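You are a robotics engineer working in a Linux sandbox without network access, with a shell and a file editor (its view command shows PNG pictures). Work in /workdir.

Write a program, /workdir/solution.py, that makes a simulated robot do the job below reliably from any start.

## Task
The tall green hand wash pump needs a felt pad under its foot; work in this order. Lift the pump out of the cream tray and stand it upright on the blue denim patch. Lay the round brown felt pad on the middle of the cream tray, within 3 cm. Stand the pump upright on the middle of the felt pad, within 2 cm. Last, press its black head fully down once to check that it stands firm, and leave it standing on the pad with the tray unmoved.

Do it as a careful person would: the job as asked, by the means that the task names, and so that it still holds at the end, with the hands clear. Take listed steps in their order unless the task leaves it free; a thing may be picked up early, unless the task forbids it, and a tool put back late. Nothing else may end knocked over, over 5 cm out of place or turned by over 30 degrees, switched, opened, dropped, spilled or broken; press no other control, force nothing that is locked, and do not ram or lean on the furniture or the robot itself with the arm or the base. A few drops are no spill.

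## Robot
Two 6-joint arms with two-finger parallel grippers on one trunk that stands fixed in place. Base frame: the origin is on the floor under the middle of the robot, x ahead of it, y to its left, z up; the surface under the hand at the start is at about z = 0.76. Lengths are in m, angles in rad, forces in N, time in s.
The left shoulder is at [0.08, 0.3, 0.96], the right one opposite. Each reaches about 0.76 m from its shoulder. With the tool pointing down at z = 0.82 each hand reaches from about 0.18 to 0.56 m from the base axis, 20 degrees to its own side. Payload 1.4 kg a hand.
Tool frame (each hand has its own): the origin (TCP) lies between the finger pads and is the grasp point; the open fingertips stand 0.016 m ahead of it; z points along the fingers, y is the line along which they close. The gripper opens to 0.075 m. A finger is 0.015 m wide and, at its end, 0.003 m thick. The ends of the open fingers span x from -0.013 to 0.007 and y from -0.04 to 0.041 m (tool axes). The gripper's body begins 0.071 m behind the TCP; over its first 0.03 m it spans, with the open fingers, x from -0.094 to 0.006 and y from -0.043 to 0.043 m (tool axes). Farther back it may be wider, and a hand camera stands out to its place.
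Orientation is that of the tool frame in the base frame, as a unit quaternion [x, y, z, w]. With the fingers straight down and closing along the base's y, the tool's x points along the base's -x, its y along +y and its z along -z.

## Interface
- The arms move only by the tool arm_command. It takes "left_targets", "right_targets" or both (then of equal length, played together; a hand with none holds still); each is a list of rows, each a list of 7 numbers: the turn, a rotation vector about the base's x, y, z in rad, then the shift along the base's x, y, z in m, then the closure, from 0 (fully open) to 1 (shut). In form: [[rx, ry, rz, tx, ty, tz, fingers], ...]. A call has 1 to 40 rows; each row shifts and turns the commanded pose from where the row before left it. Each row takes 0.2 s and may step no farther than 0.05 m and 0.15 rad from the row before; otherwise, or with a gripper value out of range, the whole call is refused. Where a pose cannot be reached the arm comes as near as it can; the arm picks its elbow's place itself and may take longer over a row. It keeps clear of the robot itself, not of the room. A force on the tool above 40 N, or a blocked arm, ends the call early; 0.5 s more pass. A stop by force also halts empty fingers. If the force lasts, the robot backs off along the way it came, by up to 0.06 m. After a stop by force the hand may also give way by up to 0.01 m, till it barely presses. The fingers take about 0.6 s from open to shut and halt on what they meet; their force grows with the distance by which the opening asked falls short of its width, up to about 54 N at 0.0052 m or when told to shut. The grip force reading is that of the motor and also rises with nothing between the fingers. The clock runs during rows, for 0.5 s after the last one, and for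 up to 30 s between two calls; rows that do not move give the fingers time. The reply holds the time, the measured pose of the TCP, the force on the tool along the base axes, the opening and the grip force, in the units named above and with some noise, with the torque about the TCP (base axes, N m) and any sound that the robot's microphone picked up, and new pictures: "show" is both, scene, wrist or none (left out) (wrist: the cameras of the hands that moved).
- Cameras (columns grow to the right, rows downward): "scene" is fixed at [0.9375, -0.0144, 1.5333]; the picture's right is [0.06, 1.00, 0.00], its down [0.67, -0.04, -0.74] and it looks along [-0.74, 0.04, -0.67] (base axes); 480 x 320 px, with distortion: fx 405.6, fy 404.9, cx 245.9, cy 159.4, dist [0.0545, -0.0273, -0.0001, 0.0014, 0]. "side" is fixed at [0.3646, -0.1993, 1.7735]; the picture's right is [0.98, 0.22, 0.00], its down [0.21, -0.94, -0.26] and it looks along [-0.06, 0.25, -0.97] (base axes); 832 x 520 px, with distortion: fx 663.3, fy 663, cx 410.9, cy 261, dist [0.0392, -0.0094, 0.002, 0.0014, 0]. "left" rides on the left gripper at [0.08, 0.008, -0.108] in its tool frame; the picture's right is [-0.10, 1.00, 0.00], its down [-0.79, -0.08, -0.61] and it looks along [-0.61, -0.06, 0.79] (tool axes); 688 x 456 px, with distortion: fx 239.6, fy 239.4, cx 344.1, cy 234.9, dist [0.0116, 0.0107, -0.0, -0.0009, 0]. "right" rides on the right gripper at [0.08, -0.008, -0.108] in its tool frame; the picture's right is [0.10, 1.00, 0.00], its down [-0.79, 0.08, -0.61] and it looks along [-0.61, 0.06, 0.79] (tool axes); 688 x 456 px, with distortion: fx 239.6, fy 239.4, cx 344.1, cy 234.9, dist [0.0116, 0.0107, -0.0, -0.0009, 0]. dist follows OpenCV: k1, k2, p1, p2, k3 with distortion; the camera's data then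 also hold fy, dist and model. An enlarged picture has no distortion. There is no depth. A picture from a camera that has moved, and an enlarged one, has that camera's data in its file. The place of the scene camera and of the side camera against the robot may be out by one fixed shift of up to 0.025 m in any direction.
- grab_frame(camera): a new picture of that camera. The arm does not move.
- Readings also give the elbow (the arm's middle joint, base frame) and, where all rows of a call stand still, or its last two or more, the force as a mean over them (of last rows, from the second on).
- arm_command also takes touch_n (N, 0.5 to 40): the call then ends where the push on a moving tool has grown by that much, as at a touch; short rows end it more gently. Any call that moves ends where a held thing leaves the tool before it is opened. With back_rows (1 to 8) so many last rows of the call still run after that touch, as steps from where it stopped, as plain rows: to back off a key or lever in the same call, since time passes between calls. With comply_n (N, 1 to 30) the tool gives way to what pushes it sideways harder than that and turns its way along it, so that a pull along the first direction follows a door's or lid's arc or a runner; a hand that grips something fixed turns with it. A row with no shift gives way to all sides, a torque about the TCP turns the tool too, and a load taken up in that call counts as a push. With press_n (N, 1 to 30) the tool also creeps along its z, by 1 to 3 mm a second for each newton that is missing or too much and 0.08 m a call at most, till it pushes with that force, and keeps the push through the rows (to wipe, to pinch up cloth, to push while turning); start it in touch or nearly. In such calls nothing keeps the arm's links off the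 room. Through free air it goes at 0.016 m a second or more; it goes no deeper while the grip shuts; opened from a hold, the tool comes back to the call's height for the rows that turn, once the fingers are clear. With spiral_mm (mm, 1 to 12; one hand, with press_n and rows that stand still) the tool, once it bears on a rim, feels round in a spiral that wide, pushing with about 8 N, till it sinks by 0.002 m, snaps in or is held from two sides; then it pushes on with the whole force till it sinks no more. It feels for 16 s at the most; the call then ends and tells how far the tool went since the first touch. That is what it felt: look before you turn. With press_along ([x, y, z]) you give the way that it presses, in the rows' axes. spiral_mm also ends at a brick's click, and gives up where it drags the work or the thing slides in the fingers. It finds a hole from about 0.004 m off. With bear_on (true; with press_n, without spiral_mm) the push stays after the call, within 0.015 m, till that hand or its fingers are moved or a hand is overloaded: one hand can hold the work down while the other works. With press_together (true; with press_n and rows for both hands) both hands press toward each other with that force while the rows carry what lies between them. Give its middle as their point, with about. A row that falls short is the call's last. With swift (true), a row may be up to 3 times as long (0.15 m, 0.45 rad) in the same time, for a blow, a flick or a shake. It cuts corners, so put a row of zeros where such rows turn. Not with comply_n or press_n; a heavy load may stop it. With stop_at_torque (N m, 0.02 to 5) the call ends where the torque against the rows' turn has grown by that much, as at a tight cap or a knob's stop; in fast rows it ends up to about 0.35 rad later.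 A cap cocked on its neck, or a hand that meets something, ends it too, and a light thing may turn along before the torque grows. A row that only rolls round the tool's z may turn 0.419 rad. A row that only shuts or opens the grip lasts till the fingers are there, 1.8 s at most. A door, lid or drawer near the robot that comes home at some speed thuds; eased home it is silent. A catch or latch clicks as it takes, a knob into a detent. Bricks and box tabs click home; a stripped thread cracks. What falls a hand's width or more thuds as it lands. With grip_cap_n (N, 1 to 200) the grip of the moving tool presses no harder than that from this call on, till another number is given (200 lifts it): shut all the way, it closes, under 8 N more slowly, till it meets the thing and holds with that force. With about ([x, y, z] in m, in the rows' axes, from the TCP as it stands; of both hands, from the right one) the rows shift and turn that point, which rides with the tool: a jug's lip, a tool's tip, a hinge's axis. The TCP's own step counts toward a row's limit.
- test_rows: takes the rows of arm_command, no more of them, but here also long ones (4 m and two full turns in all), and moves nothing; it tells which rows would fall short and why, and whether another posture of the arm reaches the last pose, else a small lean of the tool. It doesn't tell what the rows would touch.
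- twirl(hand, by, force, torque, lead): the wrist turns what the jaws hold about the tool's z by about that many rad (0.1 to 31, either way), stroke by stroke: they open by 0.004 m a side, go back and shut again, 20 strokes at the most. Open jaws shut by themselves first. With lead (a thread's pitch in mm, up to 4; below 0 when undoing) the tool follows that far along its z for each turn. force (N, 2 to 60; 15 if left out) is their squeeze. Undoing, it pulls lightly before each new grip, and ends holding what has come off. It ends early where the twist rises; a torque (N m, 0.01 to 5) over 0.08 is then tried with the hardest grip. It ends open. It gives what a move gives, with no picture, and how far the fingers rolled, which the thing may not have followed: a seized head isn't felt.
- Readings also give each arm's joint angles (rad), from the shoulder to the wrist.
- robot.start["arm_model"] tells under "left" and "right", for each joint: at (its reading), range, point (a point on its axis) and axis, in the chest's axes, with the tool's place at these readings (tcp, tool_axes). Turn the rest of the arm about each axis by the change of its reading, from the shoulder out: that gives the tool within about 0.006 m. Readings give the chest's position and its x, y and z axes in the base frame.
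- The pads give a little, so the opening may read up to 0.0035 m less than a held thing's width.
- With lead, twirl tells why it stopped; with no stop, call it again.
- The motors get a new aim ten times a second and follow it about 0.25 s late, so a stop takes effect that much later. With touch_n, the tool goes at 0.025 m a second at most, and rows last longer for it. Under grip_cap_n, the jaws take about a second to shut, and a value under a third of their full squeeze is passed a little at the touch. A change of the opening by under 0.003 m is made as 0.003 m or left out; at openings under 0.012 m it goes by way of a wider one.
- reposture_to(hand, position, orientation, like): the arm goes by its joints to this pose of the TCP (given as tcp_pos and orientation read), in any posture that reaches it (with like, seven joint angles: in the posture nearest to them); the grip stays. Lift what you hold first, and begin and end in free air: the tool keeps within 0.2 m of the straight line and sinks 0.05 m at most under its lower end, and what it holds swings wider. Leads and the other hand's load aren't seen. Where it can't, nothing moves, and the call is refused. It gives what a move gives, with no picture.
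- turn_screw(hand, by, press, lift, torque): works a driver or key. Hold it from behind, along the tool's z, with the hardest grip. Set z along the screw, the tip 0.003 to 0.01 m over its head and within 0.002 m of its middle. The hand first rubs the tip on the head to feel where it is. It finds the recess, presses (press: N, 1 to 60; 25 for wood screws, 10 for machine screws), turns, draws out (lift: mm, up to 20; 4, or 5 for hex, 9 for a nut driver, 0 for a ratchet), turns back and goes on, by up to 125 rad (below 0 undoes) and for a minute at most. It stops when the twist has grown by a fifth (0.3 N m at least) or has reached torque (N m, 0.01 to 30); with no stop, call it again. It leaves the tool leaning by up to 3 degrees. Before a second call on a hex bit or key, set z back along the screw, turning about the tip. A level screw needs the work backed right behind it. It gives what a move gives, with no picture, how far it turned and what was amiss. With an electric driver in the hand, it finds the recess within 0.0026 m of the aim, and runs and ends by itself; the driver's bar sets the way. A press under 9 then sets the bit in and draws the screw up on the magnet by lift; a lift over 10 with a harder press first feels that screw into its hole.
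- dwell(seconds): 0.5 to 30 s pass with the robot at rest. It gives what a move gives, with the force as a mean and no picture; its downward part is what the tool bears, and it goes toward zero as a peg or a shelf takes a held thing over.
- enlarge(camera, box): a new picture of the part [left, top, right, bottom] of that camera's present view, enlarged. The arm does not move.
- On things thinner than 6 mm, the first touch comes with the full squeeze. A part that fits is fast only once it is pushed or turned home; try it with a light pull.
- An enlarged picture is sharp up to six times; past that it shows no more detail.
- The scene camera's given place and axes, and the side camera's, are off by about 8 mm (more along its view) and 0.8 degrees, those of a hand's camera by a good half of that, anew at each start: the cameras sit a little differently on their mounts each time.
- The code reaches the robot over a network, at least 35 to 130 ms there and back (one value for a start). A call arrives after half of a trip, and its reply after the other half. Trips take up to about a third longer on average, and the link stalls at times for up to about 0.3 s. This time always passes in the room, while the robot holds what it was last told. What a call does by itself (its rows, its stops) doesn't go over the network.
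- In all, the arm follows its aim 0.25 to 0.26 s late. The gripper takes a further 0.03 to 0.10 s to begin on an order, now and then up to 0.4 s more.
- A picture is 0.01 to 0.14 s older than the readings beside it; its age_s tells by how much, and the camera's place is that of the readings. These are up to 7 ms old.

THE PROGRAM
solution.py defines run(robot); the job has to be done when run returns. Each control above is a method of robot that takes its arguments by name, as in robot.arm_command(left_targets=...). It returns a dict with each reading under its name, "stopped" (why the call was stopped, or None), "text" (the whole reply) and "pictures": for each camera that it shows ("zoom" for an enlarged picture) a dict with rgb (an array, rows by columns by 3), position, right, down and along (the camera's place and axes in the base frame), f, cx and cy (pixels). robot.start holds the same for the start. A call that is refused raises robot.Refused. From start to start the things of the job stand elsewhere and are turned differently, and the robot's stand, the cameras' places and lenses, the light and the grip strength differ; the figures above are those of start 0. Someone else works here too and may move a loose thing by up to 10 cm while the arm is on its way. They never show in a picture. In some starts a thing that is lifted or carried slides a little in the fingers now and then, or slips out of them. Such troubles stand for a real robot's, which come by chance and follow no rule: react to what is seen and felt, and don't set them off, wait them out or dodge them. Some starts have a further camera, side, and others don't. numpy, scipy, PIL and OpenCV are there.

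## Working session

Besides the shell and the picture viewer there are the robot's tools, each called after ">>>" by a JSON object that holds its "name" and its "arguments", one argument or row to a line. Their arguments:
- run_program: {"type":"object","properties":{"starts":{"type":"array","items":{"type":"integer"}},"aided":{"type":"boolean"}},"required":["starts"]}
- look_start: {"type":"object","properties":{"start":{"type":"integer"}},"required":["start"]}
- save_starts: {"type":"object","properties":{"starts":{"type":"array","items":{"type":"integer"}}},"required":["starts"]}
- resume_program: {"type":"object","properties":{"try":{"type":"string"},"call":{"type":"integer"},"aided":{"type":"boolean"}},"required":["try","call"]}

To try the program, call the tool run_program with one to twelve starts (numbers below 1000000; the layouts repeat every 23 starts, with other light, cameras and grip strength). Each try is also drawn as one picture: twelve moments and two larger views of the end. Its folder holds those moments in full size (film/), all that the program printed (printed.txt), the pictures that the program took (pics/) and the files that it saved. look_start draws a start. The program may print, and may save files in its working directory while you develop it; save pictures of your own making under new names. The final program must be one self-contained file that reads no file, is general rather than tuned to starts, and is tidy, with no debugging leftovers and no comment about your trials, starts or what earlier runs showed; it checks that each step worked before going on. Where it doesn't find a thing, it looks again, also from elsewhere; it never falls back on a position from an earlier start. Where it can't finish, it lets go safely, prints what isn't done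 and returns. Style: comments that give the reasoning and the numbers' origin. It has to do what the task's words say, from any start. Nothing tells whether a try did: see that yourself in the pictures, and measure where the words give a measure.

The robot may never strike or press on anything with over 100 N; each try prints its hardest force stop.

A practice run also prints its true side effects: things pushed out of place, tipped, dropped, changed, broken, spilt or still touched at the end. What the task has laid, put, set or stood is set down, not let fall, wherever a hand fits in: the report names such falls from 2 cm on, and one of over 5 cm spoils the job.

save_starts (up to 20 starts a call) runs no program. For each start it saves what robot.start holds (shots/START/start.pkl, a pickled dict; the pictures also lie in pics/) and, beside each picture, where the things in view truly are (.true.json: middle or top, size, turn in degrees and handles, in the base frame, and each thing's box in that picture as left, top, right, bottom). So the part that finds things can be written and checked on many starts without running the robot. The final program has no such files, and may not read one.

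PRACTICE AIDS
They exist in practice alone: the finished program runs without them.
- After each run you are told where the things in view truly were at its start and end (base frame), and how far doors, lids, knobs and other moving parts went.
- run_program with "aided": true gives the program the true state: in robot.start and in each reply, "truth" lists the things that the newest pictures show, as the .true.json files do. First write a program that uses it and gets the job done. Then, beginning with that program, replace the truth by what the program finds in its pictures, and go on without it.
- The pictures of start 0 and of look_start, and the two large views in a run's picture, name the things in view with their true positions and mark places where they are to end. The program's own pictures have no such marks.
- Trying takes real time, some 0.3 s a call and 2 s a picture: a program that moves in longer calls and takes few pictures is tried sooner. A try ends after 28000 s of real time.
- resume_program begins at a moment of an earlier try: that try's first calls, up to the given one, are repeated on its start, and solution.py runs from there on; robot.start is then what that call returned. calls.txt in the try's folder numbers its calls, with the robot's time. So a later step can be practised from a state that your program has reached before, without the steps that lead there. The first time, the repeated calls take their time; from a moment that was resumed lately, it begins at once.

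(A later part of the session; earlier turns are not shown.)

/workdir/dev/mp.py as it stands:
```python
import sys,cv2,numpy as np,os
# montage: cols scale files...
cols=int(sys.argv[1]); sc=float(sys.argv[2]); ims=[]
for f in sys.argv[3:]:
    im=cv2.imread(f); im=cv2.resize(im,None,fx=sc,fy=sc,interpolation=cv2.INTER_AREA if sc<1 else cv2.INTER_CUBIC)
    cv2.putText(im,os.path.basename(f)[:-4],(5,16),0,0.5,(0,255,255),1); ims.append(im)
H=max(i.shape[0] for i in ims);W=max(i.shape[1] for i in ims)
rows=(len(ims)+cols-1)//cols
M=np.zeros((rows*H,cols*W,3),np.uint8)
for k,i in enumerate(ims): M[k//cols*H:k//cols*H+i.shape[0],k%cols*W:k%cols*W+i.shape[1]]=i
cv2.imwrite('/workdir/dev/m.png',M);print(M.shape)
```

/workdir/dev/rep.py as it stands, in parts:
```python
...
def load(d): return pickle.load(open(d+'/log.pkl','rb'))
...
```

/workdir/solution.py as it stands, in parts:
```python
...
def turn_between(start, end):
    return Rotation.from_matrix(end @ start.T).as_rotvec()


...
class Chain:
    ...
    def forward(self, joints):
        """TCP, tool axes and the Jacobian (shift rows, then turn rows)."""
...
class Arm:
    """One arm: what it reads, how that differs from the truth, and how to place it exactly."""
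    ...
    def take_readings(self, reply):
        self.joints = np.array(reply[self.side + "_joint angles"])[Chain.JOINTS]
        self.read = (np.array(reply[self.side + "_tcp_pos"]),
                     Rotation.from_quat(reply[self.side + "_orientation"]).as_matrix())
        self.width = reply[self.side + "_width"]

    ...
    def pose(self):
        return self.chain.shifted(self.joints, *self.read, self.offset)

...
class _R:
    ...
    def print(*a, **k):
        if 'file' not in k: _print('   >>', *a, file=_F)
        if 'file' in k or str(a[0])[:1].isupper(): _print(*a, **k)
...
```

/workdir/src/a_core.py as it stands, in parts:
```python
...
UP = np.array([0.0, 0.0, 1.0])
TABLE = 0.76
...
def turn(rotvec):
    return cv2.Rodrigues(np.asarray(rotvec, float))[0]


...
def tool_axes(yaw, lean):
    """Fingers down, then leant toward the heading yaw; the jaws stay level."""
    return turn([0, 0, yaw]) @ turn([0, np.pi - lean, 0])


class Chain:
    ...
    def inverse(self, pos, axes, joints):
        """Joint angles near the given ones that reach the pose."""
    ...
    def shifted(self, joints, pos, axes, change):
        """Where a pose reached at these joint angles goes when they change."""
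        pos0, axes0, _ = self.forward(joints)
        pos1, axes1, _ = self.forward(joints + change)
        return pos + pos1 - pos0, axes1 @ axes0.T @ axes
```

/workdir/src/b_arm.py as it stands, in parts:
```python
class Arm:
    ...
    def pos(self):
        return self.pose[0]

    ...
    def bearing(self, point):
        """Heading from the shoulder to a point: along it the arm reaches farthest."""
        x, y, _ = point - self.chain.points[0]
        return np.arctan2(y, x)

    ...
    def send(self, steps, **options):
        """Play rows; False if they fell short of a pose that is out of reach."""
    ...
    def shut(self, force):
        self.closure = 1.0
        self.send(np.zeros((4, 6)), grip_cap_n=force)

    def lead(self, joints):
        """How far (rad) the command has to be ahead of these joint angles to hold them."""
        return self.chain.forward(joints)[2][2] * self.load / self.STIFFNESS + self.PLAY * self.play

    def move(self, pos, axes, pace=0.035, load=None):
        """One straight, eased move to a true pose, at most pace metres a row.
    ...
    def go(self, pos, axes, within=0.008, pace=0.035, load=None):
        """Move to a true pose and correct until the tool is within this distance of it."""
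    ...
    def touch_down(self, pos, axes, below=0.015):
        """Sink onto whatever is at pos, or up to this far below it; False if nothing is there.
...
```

>>> {"name": "run_program", "arguments": {
  "starts": [0,8],
  "aided": true
}}

```text
start 0: the program ran to its end; ended at 328 s after 266 calls; force stops 0; side effects: spilled 11 ml or g; something was spilt; picture: runs/006_start0/film.png
truly, at the start (base frame, m): hand wash pump middle [0.435, 0.05, 0.84], turned 90.0 degrees; denim patch middle [0.432, -0.218, 0.763], its own corners [[0.519, -0.27, 0.763], [0.505, -0.153, 0.765], [0.348, -0.168, 0.763], [0.362, -0.285, 0.763]], 100% lying open; felt pad middle [0.432, 0.267, 0.762], turned -151.0 degrees; guest tray middle [0.435, 0.05, 0.777], turned 90.0 degrees; hand wash pump head middle [0.442, 0.05, 0.939], slid to -0.0 (shut 0.0, open 0.013); red wool cake middle [0.406, 0.4, 0.79], turned -90.0 degrees; sewing machine sew key middle [0.586, -0.398, 0.925], slid to -0.0 (shut 0.0, open 0.002); sewing machine foot lifter middle [0.626, -0.353, 0.943], turned to 40.0 degrees (shut 0.0, open 40.0); wool winder crank middle [0.479, 0.56, 0.829], turned to 0.0 degrees (shut 0.0, open 180.0); wool winder spindle middle [0.536, 0.56, 0.873], turned to 0.0 degrees (shut 0.0, open 90.0); white bobbin middle [0.686, -0.22, 0.766], turned 90.0 degrees; blue thread spool middle [0.666, -0.14, 0.781], turned 90.0 degrees; sewing machine middle [0.626, -0.53, 0.899], turned -90.0 degrees; button press ram middle [0.701, 0.129, 0.937], slid to 0.0 (shut 0.0, open 0.076); brass thimble middle [0.626, -0.06, 0.771], turned 90.0 degrees; bare steel bobbin middle [0.736, -0.26, 0.766], turned 90.0 degrees
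truly, at the end (base frame, m): hand wash pump middle [0.436, 0.046, 0.844], turned 89.0 degrees; denim patch middle [0.432, -0.218, 0.763], its own corners [[0.519, -0.27, 0.763], [0.505, -0.153, 0.765], [0.348, -0.168, 0.763], [0.362, -0.285, 0.763]], 100% lying open; felt pad middle [0.438, 0.045, 0.766], turned 167.0 degrees; guest tray middle [0.435, 0.05, 0.777], turned 90.0 degrees; hand wash pump head middle [0.443, 0.046, 0.943], slid to -0.0 (shut 0.0, open 0.013); button press lever middle [0.629, 0.098, 1.082], turned to 0.0 degrees (shut 0.0, open 66.0); red wool cake middle [0.406, 0.4, 0.79], turned -90.0 degrees; button press ram middle [0.701, 0.129, 0.937], slid to 0.0 (shut 0.0, open 0.076); brass thimble middle [0.626, -0.06, 0.771], turned 90.0 degrees; blue thread spool middle [0.666, -0.14, 0.781], turned 90.0 degrees
truly, parts that move: hand wash pump head slides from 0 (shut) to 13 (open) mm: -0 at the start, -0 to 12.2 on the way, -0 at the end; sewing machine sew key slides from 0 (shut) to 2 (open) mm: -0 at the start, -0 to -0 on the way, -0 at the end; sewing machine foot lifter turns from 0 (shut) to 40 (open) degrees: 40 at the start, 40 to 40 on the way, 40 at the end; wool winder crank turns from 0 (shut) to 180 (open) degrees: 0 at the start, 0 to 0 on the way, 0 at the end; wool winder spindle turns from 0 (shut) to 90 (open) degrees: 0 at the start, 0 to 0 on the way, 0 at the end; button press ram slides from 0 (shut) to 76 (open) mm: 0 at the start, 0 to 0 on the way, 0 at the end; button press lever turns from 0 (shut) to 66 (open) degrees: 0 at the start, 0 to 0 on the way, 0 at the end; bobbin winder switch turns from -7 (shut) to 7 (open) degrees: -7 at the start, -7 to -7 on the way, -7 at the end
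Setback: the right arm was stopped: stopped in row 4 (right hand): the arm was blocked (hand on something outside); the commanded pose is now the measured one
Setback: the right arm was stopped: stopped in row 4 (right hand): the arm was blocked (hand on something outside); the commanded pose is now the measured one
Setback: the right arm was stopped: stopped in row 4 (right hand): the arm was blocked (hand on something outside); the commanded pose is now the measured one
Setback: the right arm was stopped: stopped in row 4 (right hand): the arm was blocked (hand on something outside); the commanded pose is now the measured one
Setback: the right arm was stopped: stopped in row 4 (right hand): the arm was blocked (hand on something outside); the commanded pose is now the measured one
Not done: press
calls 266 pics 80 time 328.1

start 8: the program ran to its end; ended at 264 s after 246 calls; force stops 0; side effects: none; picture: runs/006_start8/film.png
truly, at the start (base frame, m): hand wash pump middle [0.485, 0.1, 0.84], turned 90.0 degrees; denim patch middle [0.482, -0.168, 0.763], its own corners [[0.569, -0.22, 0.763], [0.555, -0.103, 0.765], [0.398, -0.118, 0.763], [0.412, -0.235, 0.763]], 100% lying open; felt pad middle [0.441, 0.301, 0.762], turned 150.0 degrees; guest tray middle [0.485, 0.1, 0.777], turned 90.0 degrees; hand wash pump head middle [0.492, 0.1, 0.939], slid to -0.0 (shut 0.0, open 0.013); red wool cake middle [0.456, 0.45, 0.79], turned -90.0 degrees; sewing machine needle bar middle [0.664, -0.348, 0.88], slid to 0.0003 (shut 0.0, open 0.015); sewing machine foot lifter middle [0.676, -0.303, 0.943], turned to 40.0 degrees (shut 0.0, open 40.0); sewing machine presser foot middle [0.678, -0.348, 0.852], slid to 0.016 (shut 0.0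, open 0.016); wool winder crank middle [0.529, 0.61, 0.829], turned to 0.0 degrees (shut 0.0, open 180.0); sewing machine middle [0.676, -0.48, 0.899], turned -90.0 degrees; wool winder spindle middle [0.586, 0.61, 0.873], turned to 0.0 degrees (shut 0.0, open 90.0); button press lever middle [0.679, 0.148, 1.082], turned to 0.0 degrees (shut 0.0, open 66.0); button press ram middle [0.751, 0.179, 0.937], slid to 0.0 (shut 0.0, open 0.076); white thread spool middle [0.676, -0.49, 1.049], turned 90.0 degrees; white bobbin middle [0.736, -0.17, 0.766], turned 90.0 degrees
truly, at the end (base frame, m): hand wash pump middle [0.478, -0.168, 0.84], turned 68.0 degrees; denim patch middle [0.482, -0.168, 0.763], its own corners [[0.569, -0.22, 0.763], [0.555, -0.103, 0.765], [0.398, -0.118, 0.763], [0.412, -0.235, 0.763]], 100% lying open; felt pad middle [0.441, 0.301, 0.762], turned 150.0 degrees; guest tray middle [0.485, 0.1, 0.777], turned 90.0 degrees; hand wash pump head middle [0.485, -0.17, 0.939], slid to -0.0 (shut 0.0, open 0.013); sewing machine sew key middle [0.636, -0.348, 0.925], slid to -0.0 (shut 0.0, open 0.002); sewing machine foot lifter middle [0.676, -0.303, 0.943], turned to 40.0 degrees (shut 0.0, open 40.0); sewing machine needle bar middle [0.664, -0.348, 0.88], slid to 0.0003 (shut 0.0, open 0.015); button press lever middle [0.679, 0.148, 1.082], turned to 0.0 degrees (shut 0.0, open 66.0); sewing machine presser foot middle [0.678, -0.348, 0.852], slid to 0.016 (shut 0.0, open 0.016)
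truly, parts that move: hand wash pump head slides from 0 (shut) to 13 (open) mm: -0 at the start, -0 to -0 on the way, -0 at the end; sewing machine needle bar slides from 0 (shut) to 15 (open) mm: 0.3 at the start, 0.3 to 0.3 on the way, 0.3 at the end; sewing machine foot lifter turns from 0 (shut) to 40 (open) degrees: 40 at the start, 40 to 40 on the way, 40 at the end; sewing machine presser foot slides from 0 (shut) to 16 (open) mm: 16 at the start, 16 to 16 on the way, 16 at the end; wool winder crank turns from 0 (shut) to 180 (open) degrees: 0 at the start, 0 to 0 on the way, 0 at the end; wool winder spindle turns from 0 (shut) to 90 (open) degrees: 0 at the start, 0 to 0 on the way, 0 at the end; button press lever turns from 0 (shut) to 66 (open) degrees: 0 at the start, 0 to 0 on the way, 0 at the end; button press ram slides from 0 (shut) to 76 (open) mm: 0 at the start, 0 to 0 on the way, 0 at the end
Setback: the pump isn't on the denim patch
Setback: the pump isn't on the denim patch
Setback: the pump isn't on the denim patch
Setback: the pump isn't on the denim patch
Setback: the pump isn't on the denim patch
Not done: pump_to_denim
calls 246 pics 61 time 264.3
```

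```bash
cd /workdir && grep -n "== press" runs/006_start0/trace.txt | head -2; awk '/== press/{c++} c==1' runs/006_start0/trace.txt | cut -c1-170 | head -50; grep -n ">>" runs/006_start0/trace.txt | head -12;  grep ">>" runs/006_start8/trace.txt | head -8
```

```text
210:== press
262:== press
== press
108 r grip 1.00 w 0.0 30.5 at [349.6 -36.9 901.8]
109 r mv [15.4 15.6 83.8] at [366.1 -19.6 985.6] err [ 1.1  1.7 -0.1] [ 0.2 -0.2  0.3] F [ 0.  -0.5 -2.8] w 0.0
110 r mv [58.  52.3 -8.9] at [423.2  31.8 977.6] err [-0.8 -0.9  0.9] [-0.   0.  -0.1] F [-2.2 -3.7 -0.3] w 0.0
111 PIC right pump [0.437, 0.047, 0.844] 0 pad [0.438, 0.045, 0.766] 0 head  -0.0 tray [0.435, 0.05, 0.777] 0 denim [0.432, -0.218, 0.763] None
     locate Pump 1.00/33 [433.8  40.5 768.1] tilt [-0.  0.] moved [ 0.6 -0.5 -0. ] dtcp [-0.5 -0.  -0.5] [0.  0.2 0. ]
112 r mv [  1.6   0.7 -10.4] at [425.3  33.3 968.9] err [0.9 0.8 2.2] [ 0.2 -0.   0.2] F [-0.6  0.3  2.2] w 0.0
113 r mv [ 0.  0. -2.] at [425.3  33.1 968.1] err [ 0.  -0.2  1.2] [ 0.  -0.2  0.1] F [ 0.  -0.4  2.5] w 0.0
114 r mv [ 0.  0. -2.] at [424.8  32.8 964.9] err [-0.5 -0.2 -1.2] [-0.1  0.1 -0. ] F [0.3 0.2 1.6] w 0.0
115 r mv [ 0.  0. -2.] at [425.1  32.6 963.2] err [ 0.3 -0.2  0.3] [ 0.  0. -0.] F [-0.8 -0.7  2.3] w 0.0
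116 r mv [ 0.  0. -2.] at [425.9  33.1 962.4] err [0.8 0.5 1.2] [ 0.1 -0.2 -0.1] F [0.5 1.2 2. ] w 0.0
117 r mv [ 0.  0. -2.] at [426.2  33.9 962.3] err [0.2 0.7 2. ] [ 0.2 -0.3  0.1] F [-0.1  0.6  2.7] w 0.0
118 PIC right pump [0.437, 0.047, 0.844] 0 pad [0.438, 0.045, 0.766] 0 head  0.0001 tray [0.435, 0.05, 0.777] 0 denim [0.432, -0.218, 0.763] None
     fit Pump 0.97/36 [435.8  40.  768.3] tilt [-0.5 -0.6] moved [ 2.  -0.5  0.2]
119 r mv [-1.8 -1.4 -2. ] at [424.8  33.1 959.9] err [ 0.4  0.7 -0.4] [ 0.1 -0.2 -0.2] F [1.8 0.9 1.3] w 0.0
120 PIC right pump [0.437, 0.047, 0.844] 0 pad [0.438, 0.045, 0.766] 0 head  0.0021 tray [0.435, 0.05, 0.777] 0 denim [0.432, -0.218, 0.763] None
     fit Pump 0.97/38 [434.   41.1 767.9] tilt [-0.4 -0.4] moved [ 0.2  0.6 -0.2]
   >> tip 1.5 181.51229459346928
121 r mv [-0.4 -0.7 -2.4] at [425.   32.1 957.7] err [ 0.6 -0.3  0.1] [-0. -0.  0.] F [-1.   0.6  4.8] w 0.0
122 PIC right pump [0.437, 0.047, 0.844] 0 pad [0.438, 0.045, 0.766] 0 head  0.0033 tray [0.435, 0.05, 0.777] 0 denim [0.432, -0.218, 0.763] None
     fit Pump 0.92/36 [434.7  39.7 766.9] tilt [-0.4 -0.4] moved [ 0.9 -0.9 -1.2]
   >> tip 3.0 180.14346043041814
123 r mv [-0.6  0.3 -2.3] at [424.1  33.  955.3] err [-0.2  0.6 -0. ] [ 0.1  0.1 -0.1] F [0.1 0.2 6.4] w 0.0
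124 PIC right pump [0.437, 0.047, 0.843] 0 pad [0.439, 0.045, 0.766] 0 head  0.0052 tray [0.435, 0.05, 0.777] 0 denim [0.432, -0.218, 0.763] None
     fit Pump 0.93/37 [433.2  40.9 766.4] tilt [-0.3 -0.4] moved [-0.6  0.4 -1.7]
   >> tip 4.5 178.3567084490198
125 r mv [ 0.2 -0.6 -2.3] at [424.3  33.3 952.2] err [-0.1  0.9 -0.8] [-0.3 -0.2  0. ] F [-2.9 -2.   6.2] w 0.0
126 PIC right pump [0.437, 0.047, 0.843] 0 pad [0.439, 0.045, 0.766] 0 head  0.0074 tray [0.435, 0.05, 0.777] 0 denim [0.432, -0.218, 0.763] None
     fit Pump 0.88/36 [432.6  40.8 765.9] tilt [-0.6 -0.7] moved [-1.2  0.3 -2.2]
   >> tip 6.0 175.6715222302195
   !! heard click
127 r mv [ 0.1 -0.9 -3. ] at [425.5  31.9 950.4] err [ 1.1 -0.5  1.2] [ 0.2 -0.1  0. ] F [-1.1 -0.8  9.2] w 0.0
128 PIC right pump [0.437, 0.047, 0.843] 0 pad [0.439, 0.045, 0.766] 0 head  0.0085 tray [0.435, 0.05, 0.777] 0 denim [0.432, -0.218, 0.763] None
     fit Pump 0.90/37 [432.6  39.9 765.2] tilt [-0.3 -0.7] moved [-1.1 -0.6 -2.9]
   >> tip 7.5 174.66283502964058
129 r mv [-1.1  0.5 -1.8] at [423.9  32.6 947.1] err [-0.5  0.2 -1.6] [ 0.1  0.1 -0.1] F [0.  0.4 9.4] w 0.0
130 PIC right pump [0.437, 0.047, 0.843] 0 pad [0.439, 0.045, 0.766] 0 head  0.0104 tray [0.435, 0.05, 0.777] 0 denim [0.432, -0.218, 0.763] None
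     fit Pump 0.88/37 [430.5  40.7 764.1] tilt [-0.6 -0.8] moved [-3.3  0.1 -3.9]
   >> tip 9.0 172.31636290657053
131 r mv [ 0.5 -0.2 -3. ] at [424.3  32.  944.9] err [-0.  -0.4  0.8] [-0.2 -0.1 -0. ] F [-0.9 -0.1 13.2] w 0.0
132 PIC right pump [0.437, 0.047, 0.843] 0 pad [0.439, 0.045, 0.766] 0 head  0.012 tray [0.435, 0.05, 0.777] 0 denim [0.432, -0.218, 0.763] None
     fit Pump 0.88/38 [429.3  40.1 763.1] tilt [-0.1 -0.7] moved [-4.5 -0.4 -5. ]
   >> tip 10.5 171.1657006033917
   !! STOPPED stopped in row 4 (right hand): the arm was blocked (hand on something outside); the commanded pose is now the measured one
   >> Setback: the right arm was stopped: stopped in row 4 (right hand): the arm was blocked (hand on something outside); the commanded pose is now the measured one
== free_hands
134 r mv [0. 0. 0.] at [ 473.6   78.2 1041.2] err [41.3 39.6 81.7] [ 12.2 -12.8   0.3] F [-2.6 -3.8 -0.2] w 0.0
135 r grip 0.00 w 75.0 0.2 at [ 473.4   78.5 1041.2]
== back_off
136 r mv [-40.6 -37.1   5. ] at [ 435.5   42.7 1050.1] err [2.6 1.4 3.9] [ 0.3 -0.8  0.3] F [ 1.2 -1.  -2. ] w 75.0
17:   >> denim False
68:   >> denim [ 443. -219.  764.]
86:   >> ring 0.875 1.0
95:   >> grip [13.6  0.  25.  59. ] 113
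183:   >> spy [ -0.6 -11.   17.7] [ 1.7  2.6 -2.7] [0.9 2.5]
194:   >> spy [ 1.7  2.3 -0. ] [ 1.2  2.9 -3.6] [ 0.2 -0.8]
205:   >> onpad [2.2 3.2 4.3]
227:   >> tip 1.5 181.51229459346928
231:   >> tip 3.0 180.14346043041814
235:   >> tip 4.5 178.3567084490198
239:   >> tip 6.0 175.6715222302195
244:   >> tip 7.5 174.66283502964058
   >> denim False
   >> denim [ 461.1 -172.4  764. ]
   >> denim [ 461.  -171.5  764. ]
   >> ring 0.3125 1.0
   >> Setback: the pump isn't on the denim patch
   >> denim [ 459.8 -171.1  764. ]
   >> ring 0.375 1.0
   >> Setback: the pump isn't on the denim patch
```

```bash
cd /workdir && cat > dev/mkexp.py <<'E'
import sys,pickle
D=pickle.load(open(sys.argv[1]+'/log.pkl','rb'));S=D['start']
s=''.join(open(f'/workdir/src/{f}.py').read()+'\n\n' for f in ('a_core','b_arm','c_vision'))
s+='MODEL=%r\n'%{k:S[k] for k in ('arm_model','chest position')}
s+='''
np.set_printoptions(precision=1,suppress=True,linewidth=200)
class W:
    def __init__(s,r): s.r=r; s.start={**r.start,**MODEL}; s.last=r.start
    def __getattr__(s,n):
        def f(**k):
            s.last=getattr(s.r,n)(**k); return s.last
        return f
def head(r):
    t={t['name']:t for t in r.grab_frame(camera='right')['truth']}
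    return t['hand wash pump head']['now'],t['hand wash pump']['centre'],t['hand wash pump']['tilt']
'''
s+=open(sys.argv[2]).read()
open('/workdir/solution.py','w').write(s)
E
cat > dev/e1.py <<'E'
def run(robot):
    r=W(robot);a=Arm(r,'right');p0,R0=a.pose
    a.closure=1.0
    # rows with no rotation lead: only translation
    for k,F in enumerate((4,8,11,14)):
        J=a.chain.forward(a.joints)[2];d=J[:3]@(J[2]/a.STIFFNESS);d=-d/np.linalg.norm(d)
        rep=r.arm_command(right_targets=[[0,0,0,0,0,0,1.0]]*10,press_n=F,press_along=[float(x) for x in d]);a.take_readings(rep)
        print(F,d,rep['stopped'],rep['time'],(a.pos-p0)*1000,np.degrees(turn_between(R0,a.pose[1])),rep['right_contact_force'],{k:v for k,v in rep.items() if k not in robot.start and k not in('text','truth','pictures')},head(r))
E
python3 dev/mkexp.py runs/006_start0 dev/e1.py
```

```text
(no output)
```

>>> {"name": "resume_program", "arguments": {
  "try": "runs/006_start0",
  "call": 117,
  "aided": true
}}

```text
start 0: the program ran to its end; ended at 157 s after 8 calls; force stops 0; side effects: hand wash head is still touched; picture: runs/007_start0/film.png
truly, at the start (base frame, m): hand wash pump middle [0.435, 0.05, 0.84], turned 90.0 degrees; denim patch middle [0.432, -0.218, 0.763], its own corners [[0.519, -0.27, 0.763], [0.505, -0.153, 0.765], [0.348, -0.168, 0.763], [0.362, -0.285, 0.763]], 100% lying open; felt pad middle [0.432, 0.267, 0.762], turned -151.0 degrees; guest tray middle [0.435, 0.05, 0.777], turned 90.0 degrees; hand wash pump head middle [0.442, 0.05, 0.939], slid to -0.0 (shut 0.0, open 0.013); red wool cake middle [0.406, 0.4, 0.79], turned -90.0 degrees; sewing machine sew key middle [0.586, -0.398, 0.925], slid to -0.0 (shut 0.0, open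 0.002); sewing machine foot lifter middle [0.626, -0.353, 0.943], turned to 40.0 degrees (shut 0.0, open 40.0); wool winder crank middle [0.479, 0.56, 0.829], turned to 0.0 degrees (shut 0.0, open 180.0); wool winder spindle middle [0.536, 0.56, 0.873], turned to 0.0 degrees (shut 0.0, open 90.0); white bobbin middle [0.686, -0.22, 0.766], turned 90.0 degrees; blue thread spool middle [0.666, -0.14, 0.781], turned 90.0 degrees; sewing machine middle [0.626, -0.53, 0.899], turned -90.0 degrees; button press ram middle [0.701, 0.129, 0.937], slid to 0.0 (shut 0.0, open 0.076); brass thimble middle [0.626, -0.06, 0.771], turned 90.0 degrees; bare steel bobbin middle [0.736, -0.26, 0.766], turned 90.0 degrees
truly, at the end (base frame, m): hand wash pump middle [0.438, 0.047, 0.843], turned 89.0 degrees; denim patch middle [0.432, -0.218, 0.763], its own corners [[0.519, -0.27, 0.763], [0.505, -0.153, 0.765], [0.348, -0.168, 0.763], [0.362, -0.285, 0.763]], 100% lying open; felt pad middle [0.439, 0.045, 0.766], turned 167.0 degrees; guest tray middle [0.435, 0.05, 0.777], turned 90.0 degrees; hand wash pump head middle [0.445, 0.047, 0.933], slid to 0.0094 (shut 0.0, open 0.013); button press lever middle [0.629, 0.098, 1.082], turned to 0.0 degrees (shut 0.0, open 66.0); button press ram middle [0.701, 0.129, 0.937], slid to 0.0 (shut 0.0, open 0.076); brass thimble middle [0.626, -0.06, 0.771], turned 90.0 degrees; red wool cake middle [0.406, 0.4, 0.79], turned -90.0 degrees; blue thread spool middle [0.666, -0.14, 0.781], turned 90.0 degrees; white bobbin middle [0.686, -0.22, 0.766], turned 90.0 degrees; sewing machine foot lifter middle [0.626, -0.353, 0.943], turned to 40.0 degrees (shut 0.0, open 40.0)
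truly, parts that move: hand wash pump head slides from 0 (shut) to 13 (open) mm: -0 at the start, -0 to 9.4 on the way, 9.4 at the end; sewing machine sew key slides from 0 (shut) to 2 (open) mm: -0 at the start, -0 to -0 on the way, -0 at the end; sewing machine foot lifter turns from 0 (shut) to 40 (open) degrees: 40 at the start, 40 to 40 on the way, 40 at the end; wool winder crank turns from 0 (shut) to 180 (open) degrees: 0 at the start, 0 to 0 on the way, 0 at the end; wool winder spindle turns from 0 (shut) to 90 (open) degrees: 0 at the start, 0 to 0 on the way, 0 at the end; button press ram slides from 0 (shut) to 76 (open) mm: 0 at the start, 0 to 0 on the way, 0 at the end; button press lever turns from 0 (shut) to 66 (open) degrees: 0 at the start, 0 to 0 on the way, 0 at the end; bobbin winder switch turns from -7 (shut) to 7 (open) degrees: -7 at the start, -7 to -7 on the way, -7 at the end
4 [-0.3 -0.3 -0.9] None 148.5 [ 1.3  1.4 -4.1] [ 2.7 -2.9 -0. ] [0.9, 2.2, 3.8] {'left_mean force': [0.9, -0.86, 0.51], 'right_mean force': [1.6, 2.29, 3.98]} (0.0029, [0.437, 0.047, 0.844], 0)
8 [-0.3 -0.3 -0.9] None 151.1 [ 0.4  0.4 -7.8] [ 5.4 -5.9 -0.1] [-0.1, 0.6, 5.0] {'left_mean force': [0.94, -0.78, 0.71], 'right_mean force': [1.3, 1.88, 5.67]} (0.0047, [0.437, 0.047, 0.844], 0)
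11 [-0.3 -0.2 -0.9] None 153.8 [  0.6  -0.5 -11.9] [ 8.  -9.  -0.2] [-1.3, 1.2, 9.7] {'left_mean force': [0.94, -0.75, 0.37], 'right_mean force': [-0.3, 0.73, 8.27]} (0.007, [0.438, 0.047, 0.843], 0)
14 [-0.2 -0.2 -0.9] None 156.4 [  1.3   0.2 -17.3] [ 11.4 -12.7  -0.1] [1.2, 0.9, 9.8] {'left_mean force': [0.94, -0.72, 0.67], 'right_mean force': [-0.6, 0.48, 9.87], 'heard': 'click'} (0.0094, [0.438, 0.047, 0.843], 0)
```

```bash
cd /workdir && cat > dev/e1.py <<'E'
def run(robot):
    r=W(robot);a=Arm(r,'right');p0,R0=a.pose
    a.closure=1.0
    for k,F in enumerate((8,14,14,18,22,22)):
        J=a.chain.forward(a.joints)[2];d=J[:3]@(J[2]/a.STIFFNESS);d=-d/np.linalg.norm(d)
        rep=r.arm_command(right_targets=[[0,0,0,0,0,0,1.0]]*25,press_n=F,press_along=[float(x) for x in d]);a.take_readings(rep)
        print(F,rep['stopped'],rep['time'],(a.pos-p0)*1000,np.degrees(turn_between(R0,a.pose[1])),rep['right_mean force'] if 'right_mean force' in rep else None,{k:v for k,v in rep.items() if k not in robot.start and k not in('text','truth','pictures') and 'mean' not in k},head(r))
        if rep['stopped']: break
E
python3 dev/mkexp.py runs/006_start0 dev/e1.py
```

```text
(no output)
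```

>>> {"name": "resume_program", "arguments": {
  "try": "runs/006_start0",
  "call": 117,
  "aided": true
}}

```text
start 0: the program ran to its end; ended at 158 s after 4 calls; force stops 0; side effects: hand wash head is still touched; picture: runs/008_start0/film.png
truly, at the start (base frame, m): hand wash pump middle [0.435, 0.05, 0.84], turned 90.0 degrees; denim patch middle [0.432, -0.218, 0.763], its own corners [[0.519, -0.27, 0.763], [0.505, -0.153, 0.765], [0.348, -0.168, 0.763], [0.362, -0.285, 0.763]], 100% lying open; felt pad middle [0.432, 0.267, 0.762], turned -151.0 degrees; guest tray middle [0.435, 0.05, 0.777], turned 90.0 degrees; hand wash pump head middle [0.442, 0.05, 0.939], slid to -0.0 (shut 0.0, open 0.013); red wool cake middle [0.406, 0.4, 0.79], turned -90.0 degrees; sewing machine sew key middle [0.586, -0.398, 0.925], slid to -0.0 (shut 0.0, open 0.002); sewing machine foot lifter middle [0.626, -0.353, 0.943], turned to 40.0 degrees (shut 0.0, open 40.0); wool winder crank middle [0.479, 0.56, 0.829], turned to 0.0 degrees (shut 0.0, open 180.0); wool winder spindle middle [0.536, 0.56, 0.873], turned to 0.0 degrees (shut 0.0, open 90.0); white bobbin middle [0.686, -0.22, 0.766], turned 90.0 degrees; blue thread spool middle [0.666, -0.14, 0.781], turned 90.0 degrees; sewing machine middle [0.626, -0.53, 0.899], turned -90.0 degrees; button press ram middle [0.701, 0.129, 0.937], slid to 0.0 (shut 0.0, open 0.076); brass thimble middle [0.626, -0.06, 0.771], turned 90.0 degrees; bare steel bobbin middle [0.736, -0.26, 0.766], turned 90.0 degrees
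truly, at the end (base frame, m): hand wash pump middle [0.438, 0.047, 0.844], turned 89.0 degrees; denim patch middle [0.432, -0.218, 0.763], its own corners [[0.519, -0.27, 0.763], [0.505, -0.153, 0.765], [0.348, -0.168, 0.763], [0.362, -0.285, 0.763]], 100% lying open; guest tray middle [0.435, 0.05, 0.777], turned 90.0 degrees; hand wash pump head middle [0.444, 0.047, 0.941], slid to 0.0017 (shut 0.0, open 0.013); button press lever middle [0.629, 0.098, 1.082], turned to 0.0 degrees (shut 0.0, open 66.0); button press ram middle [0.701, 0.129, 0.937], slid to 0.0 (shut 0.0, open 0.076); brass thimble middle [0.626, -0.06, 0.771], turned 90.0 degrees; red wool cake middle [0.406, 0.4, 0.79], turned -90.0 degrees; blue thread spool middle [0.666, -0.14, 0.781], turned 90.0 degrees; white bobbin middle [0.686, -0.22, 0.766], turned 90.0 degrees; sewing machine foot lifter middle [0.626, -0.353, 0.943], turned to 40.0 degrees (shut 0.0, open 40.0)
truly, parts that move: hand wash pump head slides from 0 (shut) to 13 (open) mm: -0 at the start, -0 to 5.6 on the way, 1.7 at the end; sewing machine sew key slides from 0 (shut) to 2 (open) mm: -0 at the start, -0 to -0 on the way, -0 at the end; sewing machine foot lifter turns from 0 (shut) to 40 (open) degrees: 40 at the start, 40 to 40 on the way, 40 at the end; wool winder crank turns from 0 (shut) to 180 (open) degrees: 0 at the start, 0 to 0 on the way, 0 at the end; wool winder spindle turns from 0 (shut) to 90 (open) degrees: 0 at the start, 0 to 0 on the way, 0 at the end; button press ram slides from 0 (shut) to 76 (open) mm: 0 at the start, 0 to 0 on the way, 0 at the end; button press lever turns from 0 (shut) to 66 (open) degrees: 0 at the start, 0 to 0 on the way, 0 at the end
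8 None 151.5 [-1.1 -1.  -9.3] [ 6.6 -7.3 -0. ] [0.97, 1.76, 5.71] {} (0.0056, [0.437, 0.047, 0.843], 0)
14 stopped in row 25 (right hand): the arm was blocked (hand on something outside); the commanded pose is now the measured one 157.6 [ 4.2  0.1 -3.5] [ 16.7 -18.9  -0.6] [-0.68, 0.5, 10.59] {'heard': 'click', 'stops so far': 1, 'stopped in row 25 (right hand)': 'the arm was blocked (hand on something outside); the commanded pose is now the measured one'} (0.0014, [0.438, 0.047, 0.844], 0)
```

```bash
cd /workdir && cat > dev/e2.py <<'E'
def run(robot):
    r=W(robot);a=Arm(r,'left');a.shut(30)
    TIP=np.array([.003,0,.016])
    for place,lean in (((.56,.24),42),((.37,.23),42),((.56,.24),25)):
        p=np.r_[place,TABLE];ax=tool_axes(a.bearing(p),np.radians(lean));aim=p-ax@TIP
        a.go(aim+.08*UP,ax);a.go(aim+.02*UP,ax);a.touch_down(aim,ax,.03)
        try:
            for load in np.arange(8,31,1.0):
                a.move(np.r_[aim[:2],a.pos[2]],ax,.02,-load)
                L=a.lead(a.joints);p1,R1=a.chain.shifted(a.joints,*a.read,L)
                last=(load,round(np.linalg.norm(p1-a.read[0])*1000),round(np.linalg.norm(turn_between(a.read[1],R1)),3),(L*1000).round(),r.last['left_contact_force'])
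            print('never',last)
            a.move(np.r_[aim[:2],a.pos[2]],ax,.02,0)
        except Setback as e:
            print(place,lean,'ok up to',last,str(e)[25:75]);a.load=0
        a.go(aim+.08*UP,ax)
E
python3 dev/mkexp.py runs/006_start0 dev/e2.py
```

```text
(no output)
```

>>> {"name": "run_program", "arguments": {
  "starts": [0],
  "aided": true
}}

```text
start 0: the program ran to its end; ended at 74 s after 61 calls; force stops 2, the hardest at 46 N; side effects: none; picture: runs/009_start0/film.png
truly, at the start (base frame, m): hand wash pump middle [0.435, 0.05, 0.84], turned 90.0 degrees; denim patch middle [0.432, -0.218, 0.763], its own corners [[0.519, -0.27, 0.763], [0.505, -0.153, 0.765], [0.348, -0.168, 0.763], [0.362, -0.285, 0.763]], 100% lying open; felt pad middle [0.432, 0.267, 0.762], turned -151.0 degrees; guest tray middle [0.435, 0.05, 0.777], turned 90.0 degrees; hand wash pump head middle [0.442, 0.05, 0.939], slid to -0.0 (shut 0.0, open 0.013); red wool cake middle [0.406, 0.4, 0.79], turned -90.0 degrees; sewing machine sew key middle [0.586, -0.398, 0.925], slid to -0.0 (shut 0.0, open 0.002); sewing machine foot lifter middle [0.626, -0.353, 0.943], turned to 40.0 degrees (shut 0.0, open 40.0); wool winder crank middle [0.479, 0.56, 0.829], turned to 0.0 degrees (shut 0.0, open 180.0); wool winder spindle middle [0.536, 0.56, 0.873], turned to 0.0 degrees (shut 0.0, open 90.0); white bobbin middle [0.686, -0.22, 0.766], turned 90.0 degrees; blue thread spool middle [0.666, -0.14, 0.781], turned 90.0 degrees; sewing machine middle [0.626, -0.53, 0.899], turned -90.0 degrees; button press ram middle [0.701, 0.129, 0.937], slid to 0.0 (shut 0.0, open 0.076); brass thimble middle [0.626, -0.06, 0.771], turned 90.0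 degrees; bare steel bobbin middle [0.736, -0.26, 0.766], turned 90.0 degrees
truly, at the end (base frame, m): hand wash pump middle [0.435, 0.05, 0.84], turned 90.0 degrees; denim patch middle [0.432, -0.218, 0.763], its own corners [[0.519, -0.27, 0.763], [0.505, -0.153, 0.765], [0.348, -0.168, 0.763], [0.362, -0.285, 0.763]], 100% lying open; felt pad middle [0.432, 0.267, 0.762], turned -151.0 degrees; guest tray middle [0.435, 0.05, 0.777], turned 90.0 degrees; hand wash pump head middle [0.442, 0.05, 0.939], slid to -0.0 (shut 0.0, open 0.013); button press ram middle [0.701, 0.129, 0.937], slid to 0.0 (shut 0.0, open 0.076); sewing machine sew key middle [0.586, -0.398, 0.925], slid to -0.0 (shut 0.0, open 0.002); red wool cake middle [0.406, 0.4, 0.79], turned -90.0 degrees; sewing machine foot lifter middle [0.626, -0.353, 0.943], turned to 40.0 degrees (shut 0.0, open 40.0); button press lever middle [0.629, 0.098, 1.082], turned to 0.0 degrees (shut 0.0, open 66.0); wool winder spindle middle [0.536, 0.56, 0.873], turned to 0.0 degrees (shut 0.0, open 90.0); brass thimble middle [0.626, -0.06, 0.771], turned 90.0 degrees; white bobbin middle [0.686, -0.22, 0.766], turned 90.0 degrees; wool winder crank middle [0.479, 0.56, 0.829], turned to 0.0 degrees (shut 0.0, open 180.0); blue thread spool middle [0.666, -0.14, 0.781], turned 90.0 degrees; sewing machine middle [0.626, -0.53, 0.899], turned -90.0 degrees
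truly, parts that move: hand wash pump head slides from 0 (shut) to 13 (open) mm: -0 at the start, -0 to -0 on the way, -0 at the end; sewing machine sew key slides from 0 (shut) to 2 (open) mm: -0 at the start, -0 to -0 on the way, -0 at the end; sewing machine foot lifter turns from 0 (shut) to 40 (open) degrees: 40 at the start, 40 to 40 on the way, 40 at the end; wool winder crank turns from 0 (shut) to 180 (open) degrees: 0 at the start, 0 to 0 on the way, 0 at the end; wool winder spindle turns from 0 (shut) to 90 (open) degrees: 0 at the start, 0 to 0 on the way, 0 at the end; button press ram slides from 0 (shut) to 76 (open) mm: 0 at the start, 0 to 0 on the way, 0 at the end; button press lever turns from 0 (shut) to 66 (open) degrees: 0 at the start, 0 to 0 on the way, 0 at the end
(0.56, 0.24) 42 ok up to (np.float64(18.0), 136, np.float64(0.405), array([  3., 113.,  74., 219.,  -4.,   4.]), [-14.9, 1.5, 36.0])  stopped in row 2 (left hand): the force on the to
(0.37, 0.23) 42 ok up to (np.float64(12.0), 70, np.float64(0.235), array([  3.,  50.,  39., 146.,  -4.,   4.]), [-13.5, 4.8, 33.2])  stopped in row 2 (left hand): the force on the to
(0.56, 0.24) 25 ok up to (np.float64(22.0), 116, np.float64(0.326), array([ -3., 123.,  82., 120.,   4.,   4.]), [-6.4, 0.3, 30.3])  stopped in row 2 (left hand): the arm was blocked
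```

```bash
cd /workdir && cat > dev/e2.py <<'E'
def run(robot):
    r=W(robot);a=Arm(r,'left');a.shut(30)
    TIP=np.array([.003,0,.016]);C=[*a.read];send=a.send
    def s2(steps,**k):
        for s in steps: C[0]=C[0]+s[3:];C[1]=turn(s[:3])@C[1]
        return send(steps,**k)
    a.send=s2
    for place,lean in (((.56,.24),42),((.37,.23),42),((.56,.24),25),((.56,.24),35)):
        p=np.r_[place,TABLE];ax=tool_axes(a.bearing(p),np.radians(lean));aim=p-ax@TIP
        a.go(aim+.08*UP,ax);a.go(aim+.02*UP,ax);a.touch_down(aim,ax,.03);out=[]
        try:
            for load in [4,8,10]+list(np.arange(12,27,1.0)):
                a.move(*a.pose,.02,-load)
                m,mR,J=a.chain.forward(a.joints);qc=a.chain.inverse(C[0]+m-a.read[0],C[1]@a.read[1].T@mR,a.joints)
                out.append('%d: d %.0f rot %.3f lag %s F %s'%(load,np.linalg.norm(C[0]-a.read[0])*1000,np.linalg.norm(turn_between(a.read[1],C[1])),((qc-a.joints)*1000).round(),r.last['left_contact_force']))
            print(place,lean,'never',out[-1])
            a.move(*a.pose,.02,0)
        except Setback as e:
            print(place,lean,out[1],'...',*out[-2:],str(e)[25:75],sep='\n');a.load=0;C[:]=a.read
        a.go(aim+.08*UP,ax)
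E
python3 dev/mkexp.py runs/006_start0 dev/e2.py
```

```text
(no output)
```

>>> {"name": "run_program", "arguments": {
  "starts": [0],
  "aided": true
}}

```text
start 0: the program ran to its end; ended at 114 s after 101 calls; force stops 1, the hardest at 48 N; side effects: none; picture: runs/010_start0/film.png
truly, at the start (base frame, m): hand wash pump middle [0.435, 0.05, 0.84], turned 90.0 degrees; denim patch middle [0.432, -0.218, 0.763], its own corners [[0.519, -0.27, 0.763], [0.505, -0.153, 0.765], [0.348, -0.168, 0.763], [0.362, -0.285, 0.763]], 100% lying open; felt pad middle [0.432, 0.267, 0.762], turned -151.0 degrees; guest tray middle [0.435, 0.05, 0.777], turned 90.0 degrees; hand wash pump head middle [0.442, 0.05, 0.939], slid to -0.0 (shut 0.0, open 0.013); red wool cake middle [0.406, 0.4, 0.79], turned -90.0 degrees; sewing machine sew key middle [0.586, -0.398, 0.925], slid to -0.0 (shut 0.0, open 0.002); sewing machine foot lifter middle [0.626, -0.353, 0.943], turned to 40.0 degrees (shut 0.0, open 40.0); wool winder crank middle [0.479, 0.56, 0.829], turned to 0.0 degrees (shut 0.0, open 180.0); wool winder spindle middle [0.536, 0.56, 0.873], turned to 0.0 degrees (shut 0.0, open 90.0); white bobbin middle [0.686, -0.22, 0.766], turned 90.0 degrees; blue thread spool middle [0.666, -0.14, 0.781], turned 90.0 degrees; sewing machine middle [0.626, -0.53, 0.899], turned -90.0 degrees; button press ram middle [0.701, 0.129, 0.937], slid to 0.0 (shut 0.0, open 0.076); brass thimble middle [0.626, -0.06, 0.771], turned 90.0 degrees; bare steel bobbin middle [0.736, -0.26, 0.766], turned 90.0 degrees
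truly, at the end (base frame, m): hand wash pump middle [0.435, 0.05, 0.84], turned 90.0 degrees; denim patch middle [0.432, -0.218, 0.763], its own corners [[0.519, -0.27, 0.763], [0.505, -0.153, 0.765], [0.348, -0.168, 0.763], [0.362, -0.285, 0.763]], 100% lying open; felt pad middle [0.507, 0.226, 0.762], turned -143.0 degrees; guest tray middle [0.435, 0.05, 0.777], turned 90.0 degrees; hand wash pump head middle [0.442, 0.05, 0.939], slid to -0.0 (shut 0.0, open 0.013); button press ram middle [0.701, 0.129, 0.937], slid to 0.0 (shut 0.0, open 0.076); sewing machine sew key middle [0.586, -0.398, 0.925], slid to -0.0 (shut 0.0, open 0.002); red wool cake middle [0.406, 0.4, 0.79], turned -90.0 degrees; sewing machine foot lifter middle [0.626, -0.353, 0.943], turned to 40.0 degrees (shut 0.0, open 40.0); button press lever middle [0.629, 0.098, 1.082], turned to 0.0 degrees (shut 0.0, open 66.0); wool winder spindle middle [0.536, 0.56, 0.873], turned to 0.0 degrees (shut 0.0, open 90.0); brass thimble middle [0.626, -0.06, 0.771], turned 90.0 degrees; white bobbin middle [0.686, -0.22, 0.766], turned 90.0 degrees; wool winder crank middle [0.479, 0.56, 0.829], turned to 0.0 degrees (shut 0.0, open 180.0); blue thread spool middle [0.666, -0.14, 0.781], turned 90.0 degrees; sewing machine middle [0.626, -0.53, 0.899], turned -90.0 degrees
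truly, parts that move: hand wash pump head slides from 0 (shut) to 13 (open) mm: -0 at the start, -0 to -0 on the way, -0 at the end; sewing machine sew key slides from 0 (shut) to 2 (open) mm: -0 at the start, -0 to -0 on the way, -0 at the end; sewing machine foot lifter turns from 0 (shut) to 40 (open) degrees: 40 at the start, 40 to 40 on the way, 40 at the end; wool winder crank turns from 0 (shut) to 180 (open) degrees: 0 at the start, 0 to 0 on the way, 0 at the end; wool winder spindle turns from 0 (shut) to 90 (open) degrees: 0 at the start, 0 to 0 on the way, 0 at the end; button press ram slides from 0 (shut) to 76 (open) mm: 0 at the start, 0 to 0 on the way, 0 at the end; button press lever turns from 0 (shut) to 66 (open) degrees: 0 at the start, 0 to 0 on the way, 0 at the end
(0.56, 0.24)
42
8: d 65 rot 0.183 lag [ 3. 61. 34. 88. -1.  5.] F [-1.9, -0.3, 10.8]
...
17: d 126 rot 0.376 lag [  2. 111.  60. 204.  -6.   5.] F [-2.5, 1.1, 19.7]
18: d 132 rot 0.396 lag [  2. 117.  63. 216.  -5.   5.] F [-2.3, 0.7, 19.8]
 stopped in row 2 (left hand): the arm was blocked
(0.37, 0.23) 42 never 26: d 132 rot 0.469 lag [ -4.  58.  66. 344.  -5.  -0.] F [-6.5, 0.2, 20.2]
(0.37, 0.23)
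42
8: d 35 rot 0.122 lag [-6. 24. 14. 84. -4.  1.] F [-7.0, 1.7, 16.8]
...
25: d 127 rot 0.449 lag [ -4.  56.  63. 330.  -5.  -0.] F [-8.2, -0.5, 18.9]
26: d 132 rot 0.469 lag [ -4.  58.  66. 344.  -5.  -0.] F [-6.5, 0.2, 20.2]
 stopped in row 6 (left hand): the force on the to
(0.56, 0.24) 25 never 26: d 133 rot 0.371 lag [ -3. 147.  96. 128.   3.  -1.] F [-1.6, -0.2, 26.3]
(0.56, 0.24)
35
8: d 62 rot 0.167 lag [ 0. 62. 39. 66. -4. -1.] F [-5.4, 1.3, 11.8]
...
22: d 141 rot 0.412 lag [  3. 135.  86. 192.  -7.  -1.] F [-2.9, -0.2, 25.5]
23: d 146 rot 0.429 lag [  1. 139.  89. 201.  -7.  -0.] F [-1.0, 1.0, 26.1]
 stopped in row 2 (left hand): the arm was blocked
```

```bash
cd /workdir && grep -n -B6 ">> ring" runs/006_start8/trace.txt | grep PIC | head -2; grep -n -B6 ">> denim" runs/006_start8/trace.txt | grep PIC | head -3; ls runs/006_start8/v0[0-3]*; cd runs/006_start8; python3 ../../dev/mp.py 3 0.45 v002l.jpg v004l.jpg v006l.jpg $(ls v0[23]*l.jpg | head -1) $(ls v03*r.jpg | head -1) ../006_start0/v004l.jpg
```

```text
110-55 PIC right pump [0.48, -0.171, 0.84] 0 pad [0.441, 0.301, 0.762] 0 head  -0.0 tray [0.485, 0.1, 0.777] 0 denim [0.482, -0.168, 0.763] None
178-91 PIC right pump [0.472, -0.173, 0.84] 0 pad [0.441, 0.301, 0.762] 0 head  -0.0 tray [0.485, 0.1, 0.777] 0 denim [0.482, -0.168, 0.763] None
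14-5 PIC left pump [0.485, 0.1, 0.84] 0 pad [0.441, 0.301, 0.762] 0 head  -0.0 tray [0.485, 0.1, 0.777] 0 denim [0.482, -0.168, 0.763] None
69-31 PIC left pump [0.457, -0.173, 0.895] 1 pad [0.441, 0.301, 0.762] 0 head  -0.0 tray [0.485, 0.1, 0.777] 0 denim [0.482, -0.168, 0.763] None
72-33 PIC left pump [0.457, -0.173, 0.895] 1 pad [0.441, 0.301, 0.762] 0 head  -0.0 tray [0.485, 0.1, 0.777] 0 denim [0.482, -0.168, 0.763] None
runs/006_start8/v000l.jpg
runs/006_start8/v000r.jpg
runs/006_start8/v003l.jpg
runs/006_start8/v005l.jpg
runs/006_start8/v007l.jpg
runs/006_start8/v009l.jpg
runs/006_start8/v012r.jpg
runs/006_start8/v013r.jpg
runs/006_start8/v016r.jpg
runs/006_start8/v018r.jpg
runs/006_start8/v021r.jpg
runs/006_start8/v024r.jpg
runs/006_start8/v026r.jpg
runs/006_start8/v029r.jpg
runs/006_start8/v031l.jpg
runs/006_start8/v033l.jpg
runs/006_start8/v035r.jpg
runs/006_start8/v037r.jpg
runs/006_start8/v039l.jpg[ WARN:0@0.009] global loadsave.cpp:275 findDecoder imread_('v002l.jpg'): can't open/read file: check file path/integrity
Traceback (most recent call last):
  File "/workdir/runs/006_start8/../../dev/mp.py", line 5, in <module>
    im=cv2.imread(f); im=cv2.resize(im,None,fx=sc,fy=sc,interpolation=cv2.INTER_AREA if sc<1 else cv2.INTER_CUBIC)
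                         ~~~~~~~~~~^^^^^^^^^^^^^^^^^^^^^^^^^^^^^^^^^^^^^^^^^^^^^^^^^^^^^^^^^^^^^^^^^^^^^^^^^^^^^^^
cv2.error: OpenCV(4.12.0) /io/opencv/modules/imgproc/src/resize.cpp:4208: error: (-215:Assertion failed) !ssize.empty() in function 'resize'
```

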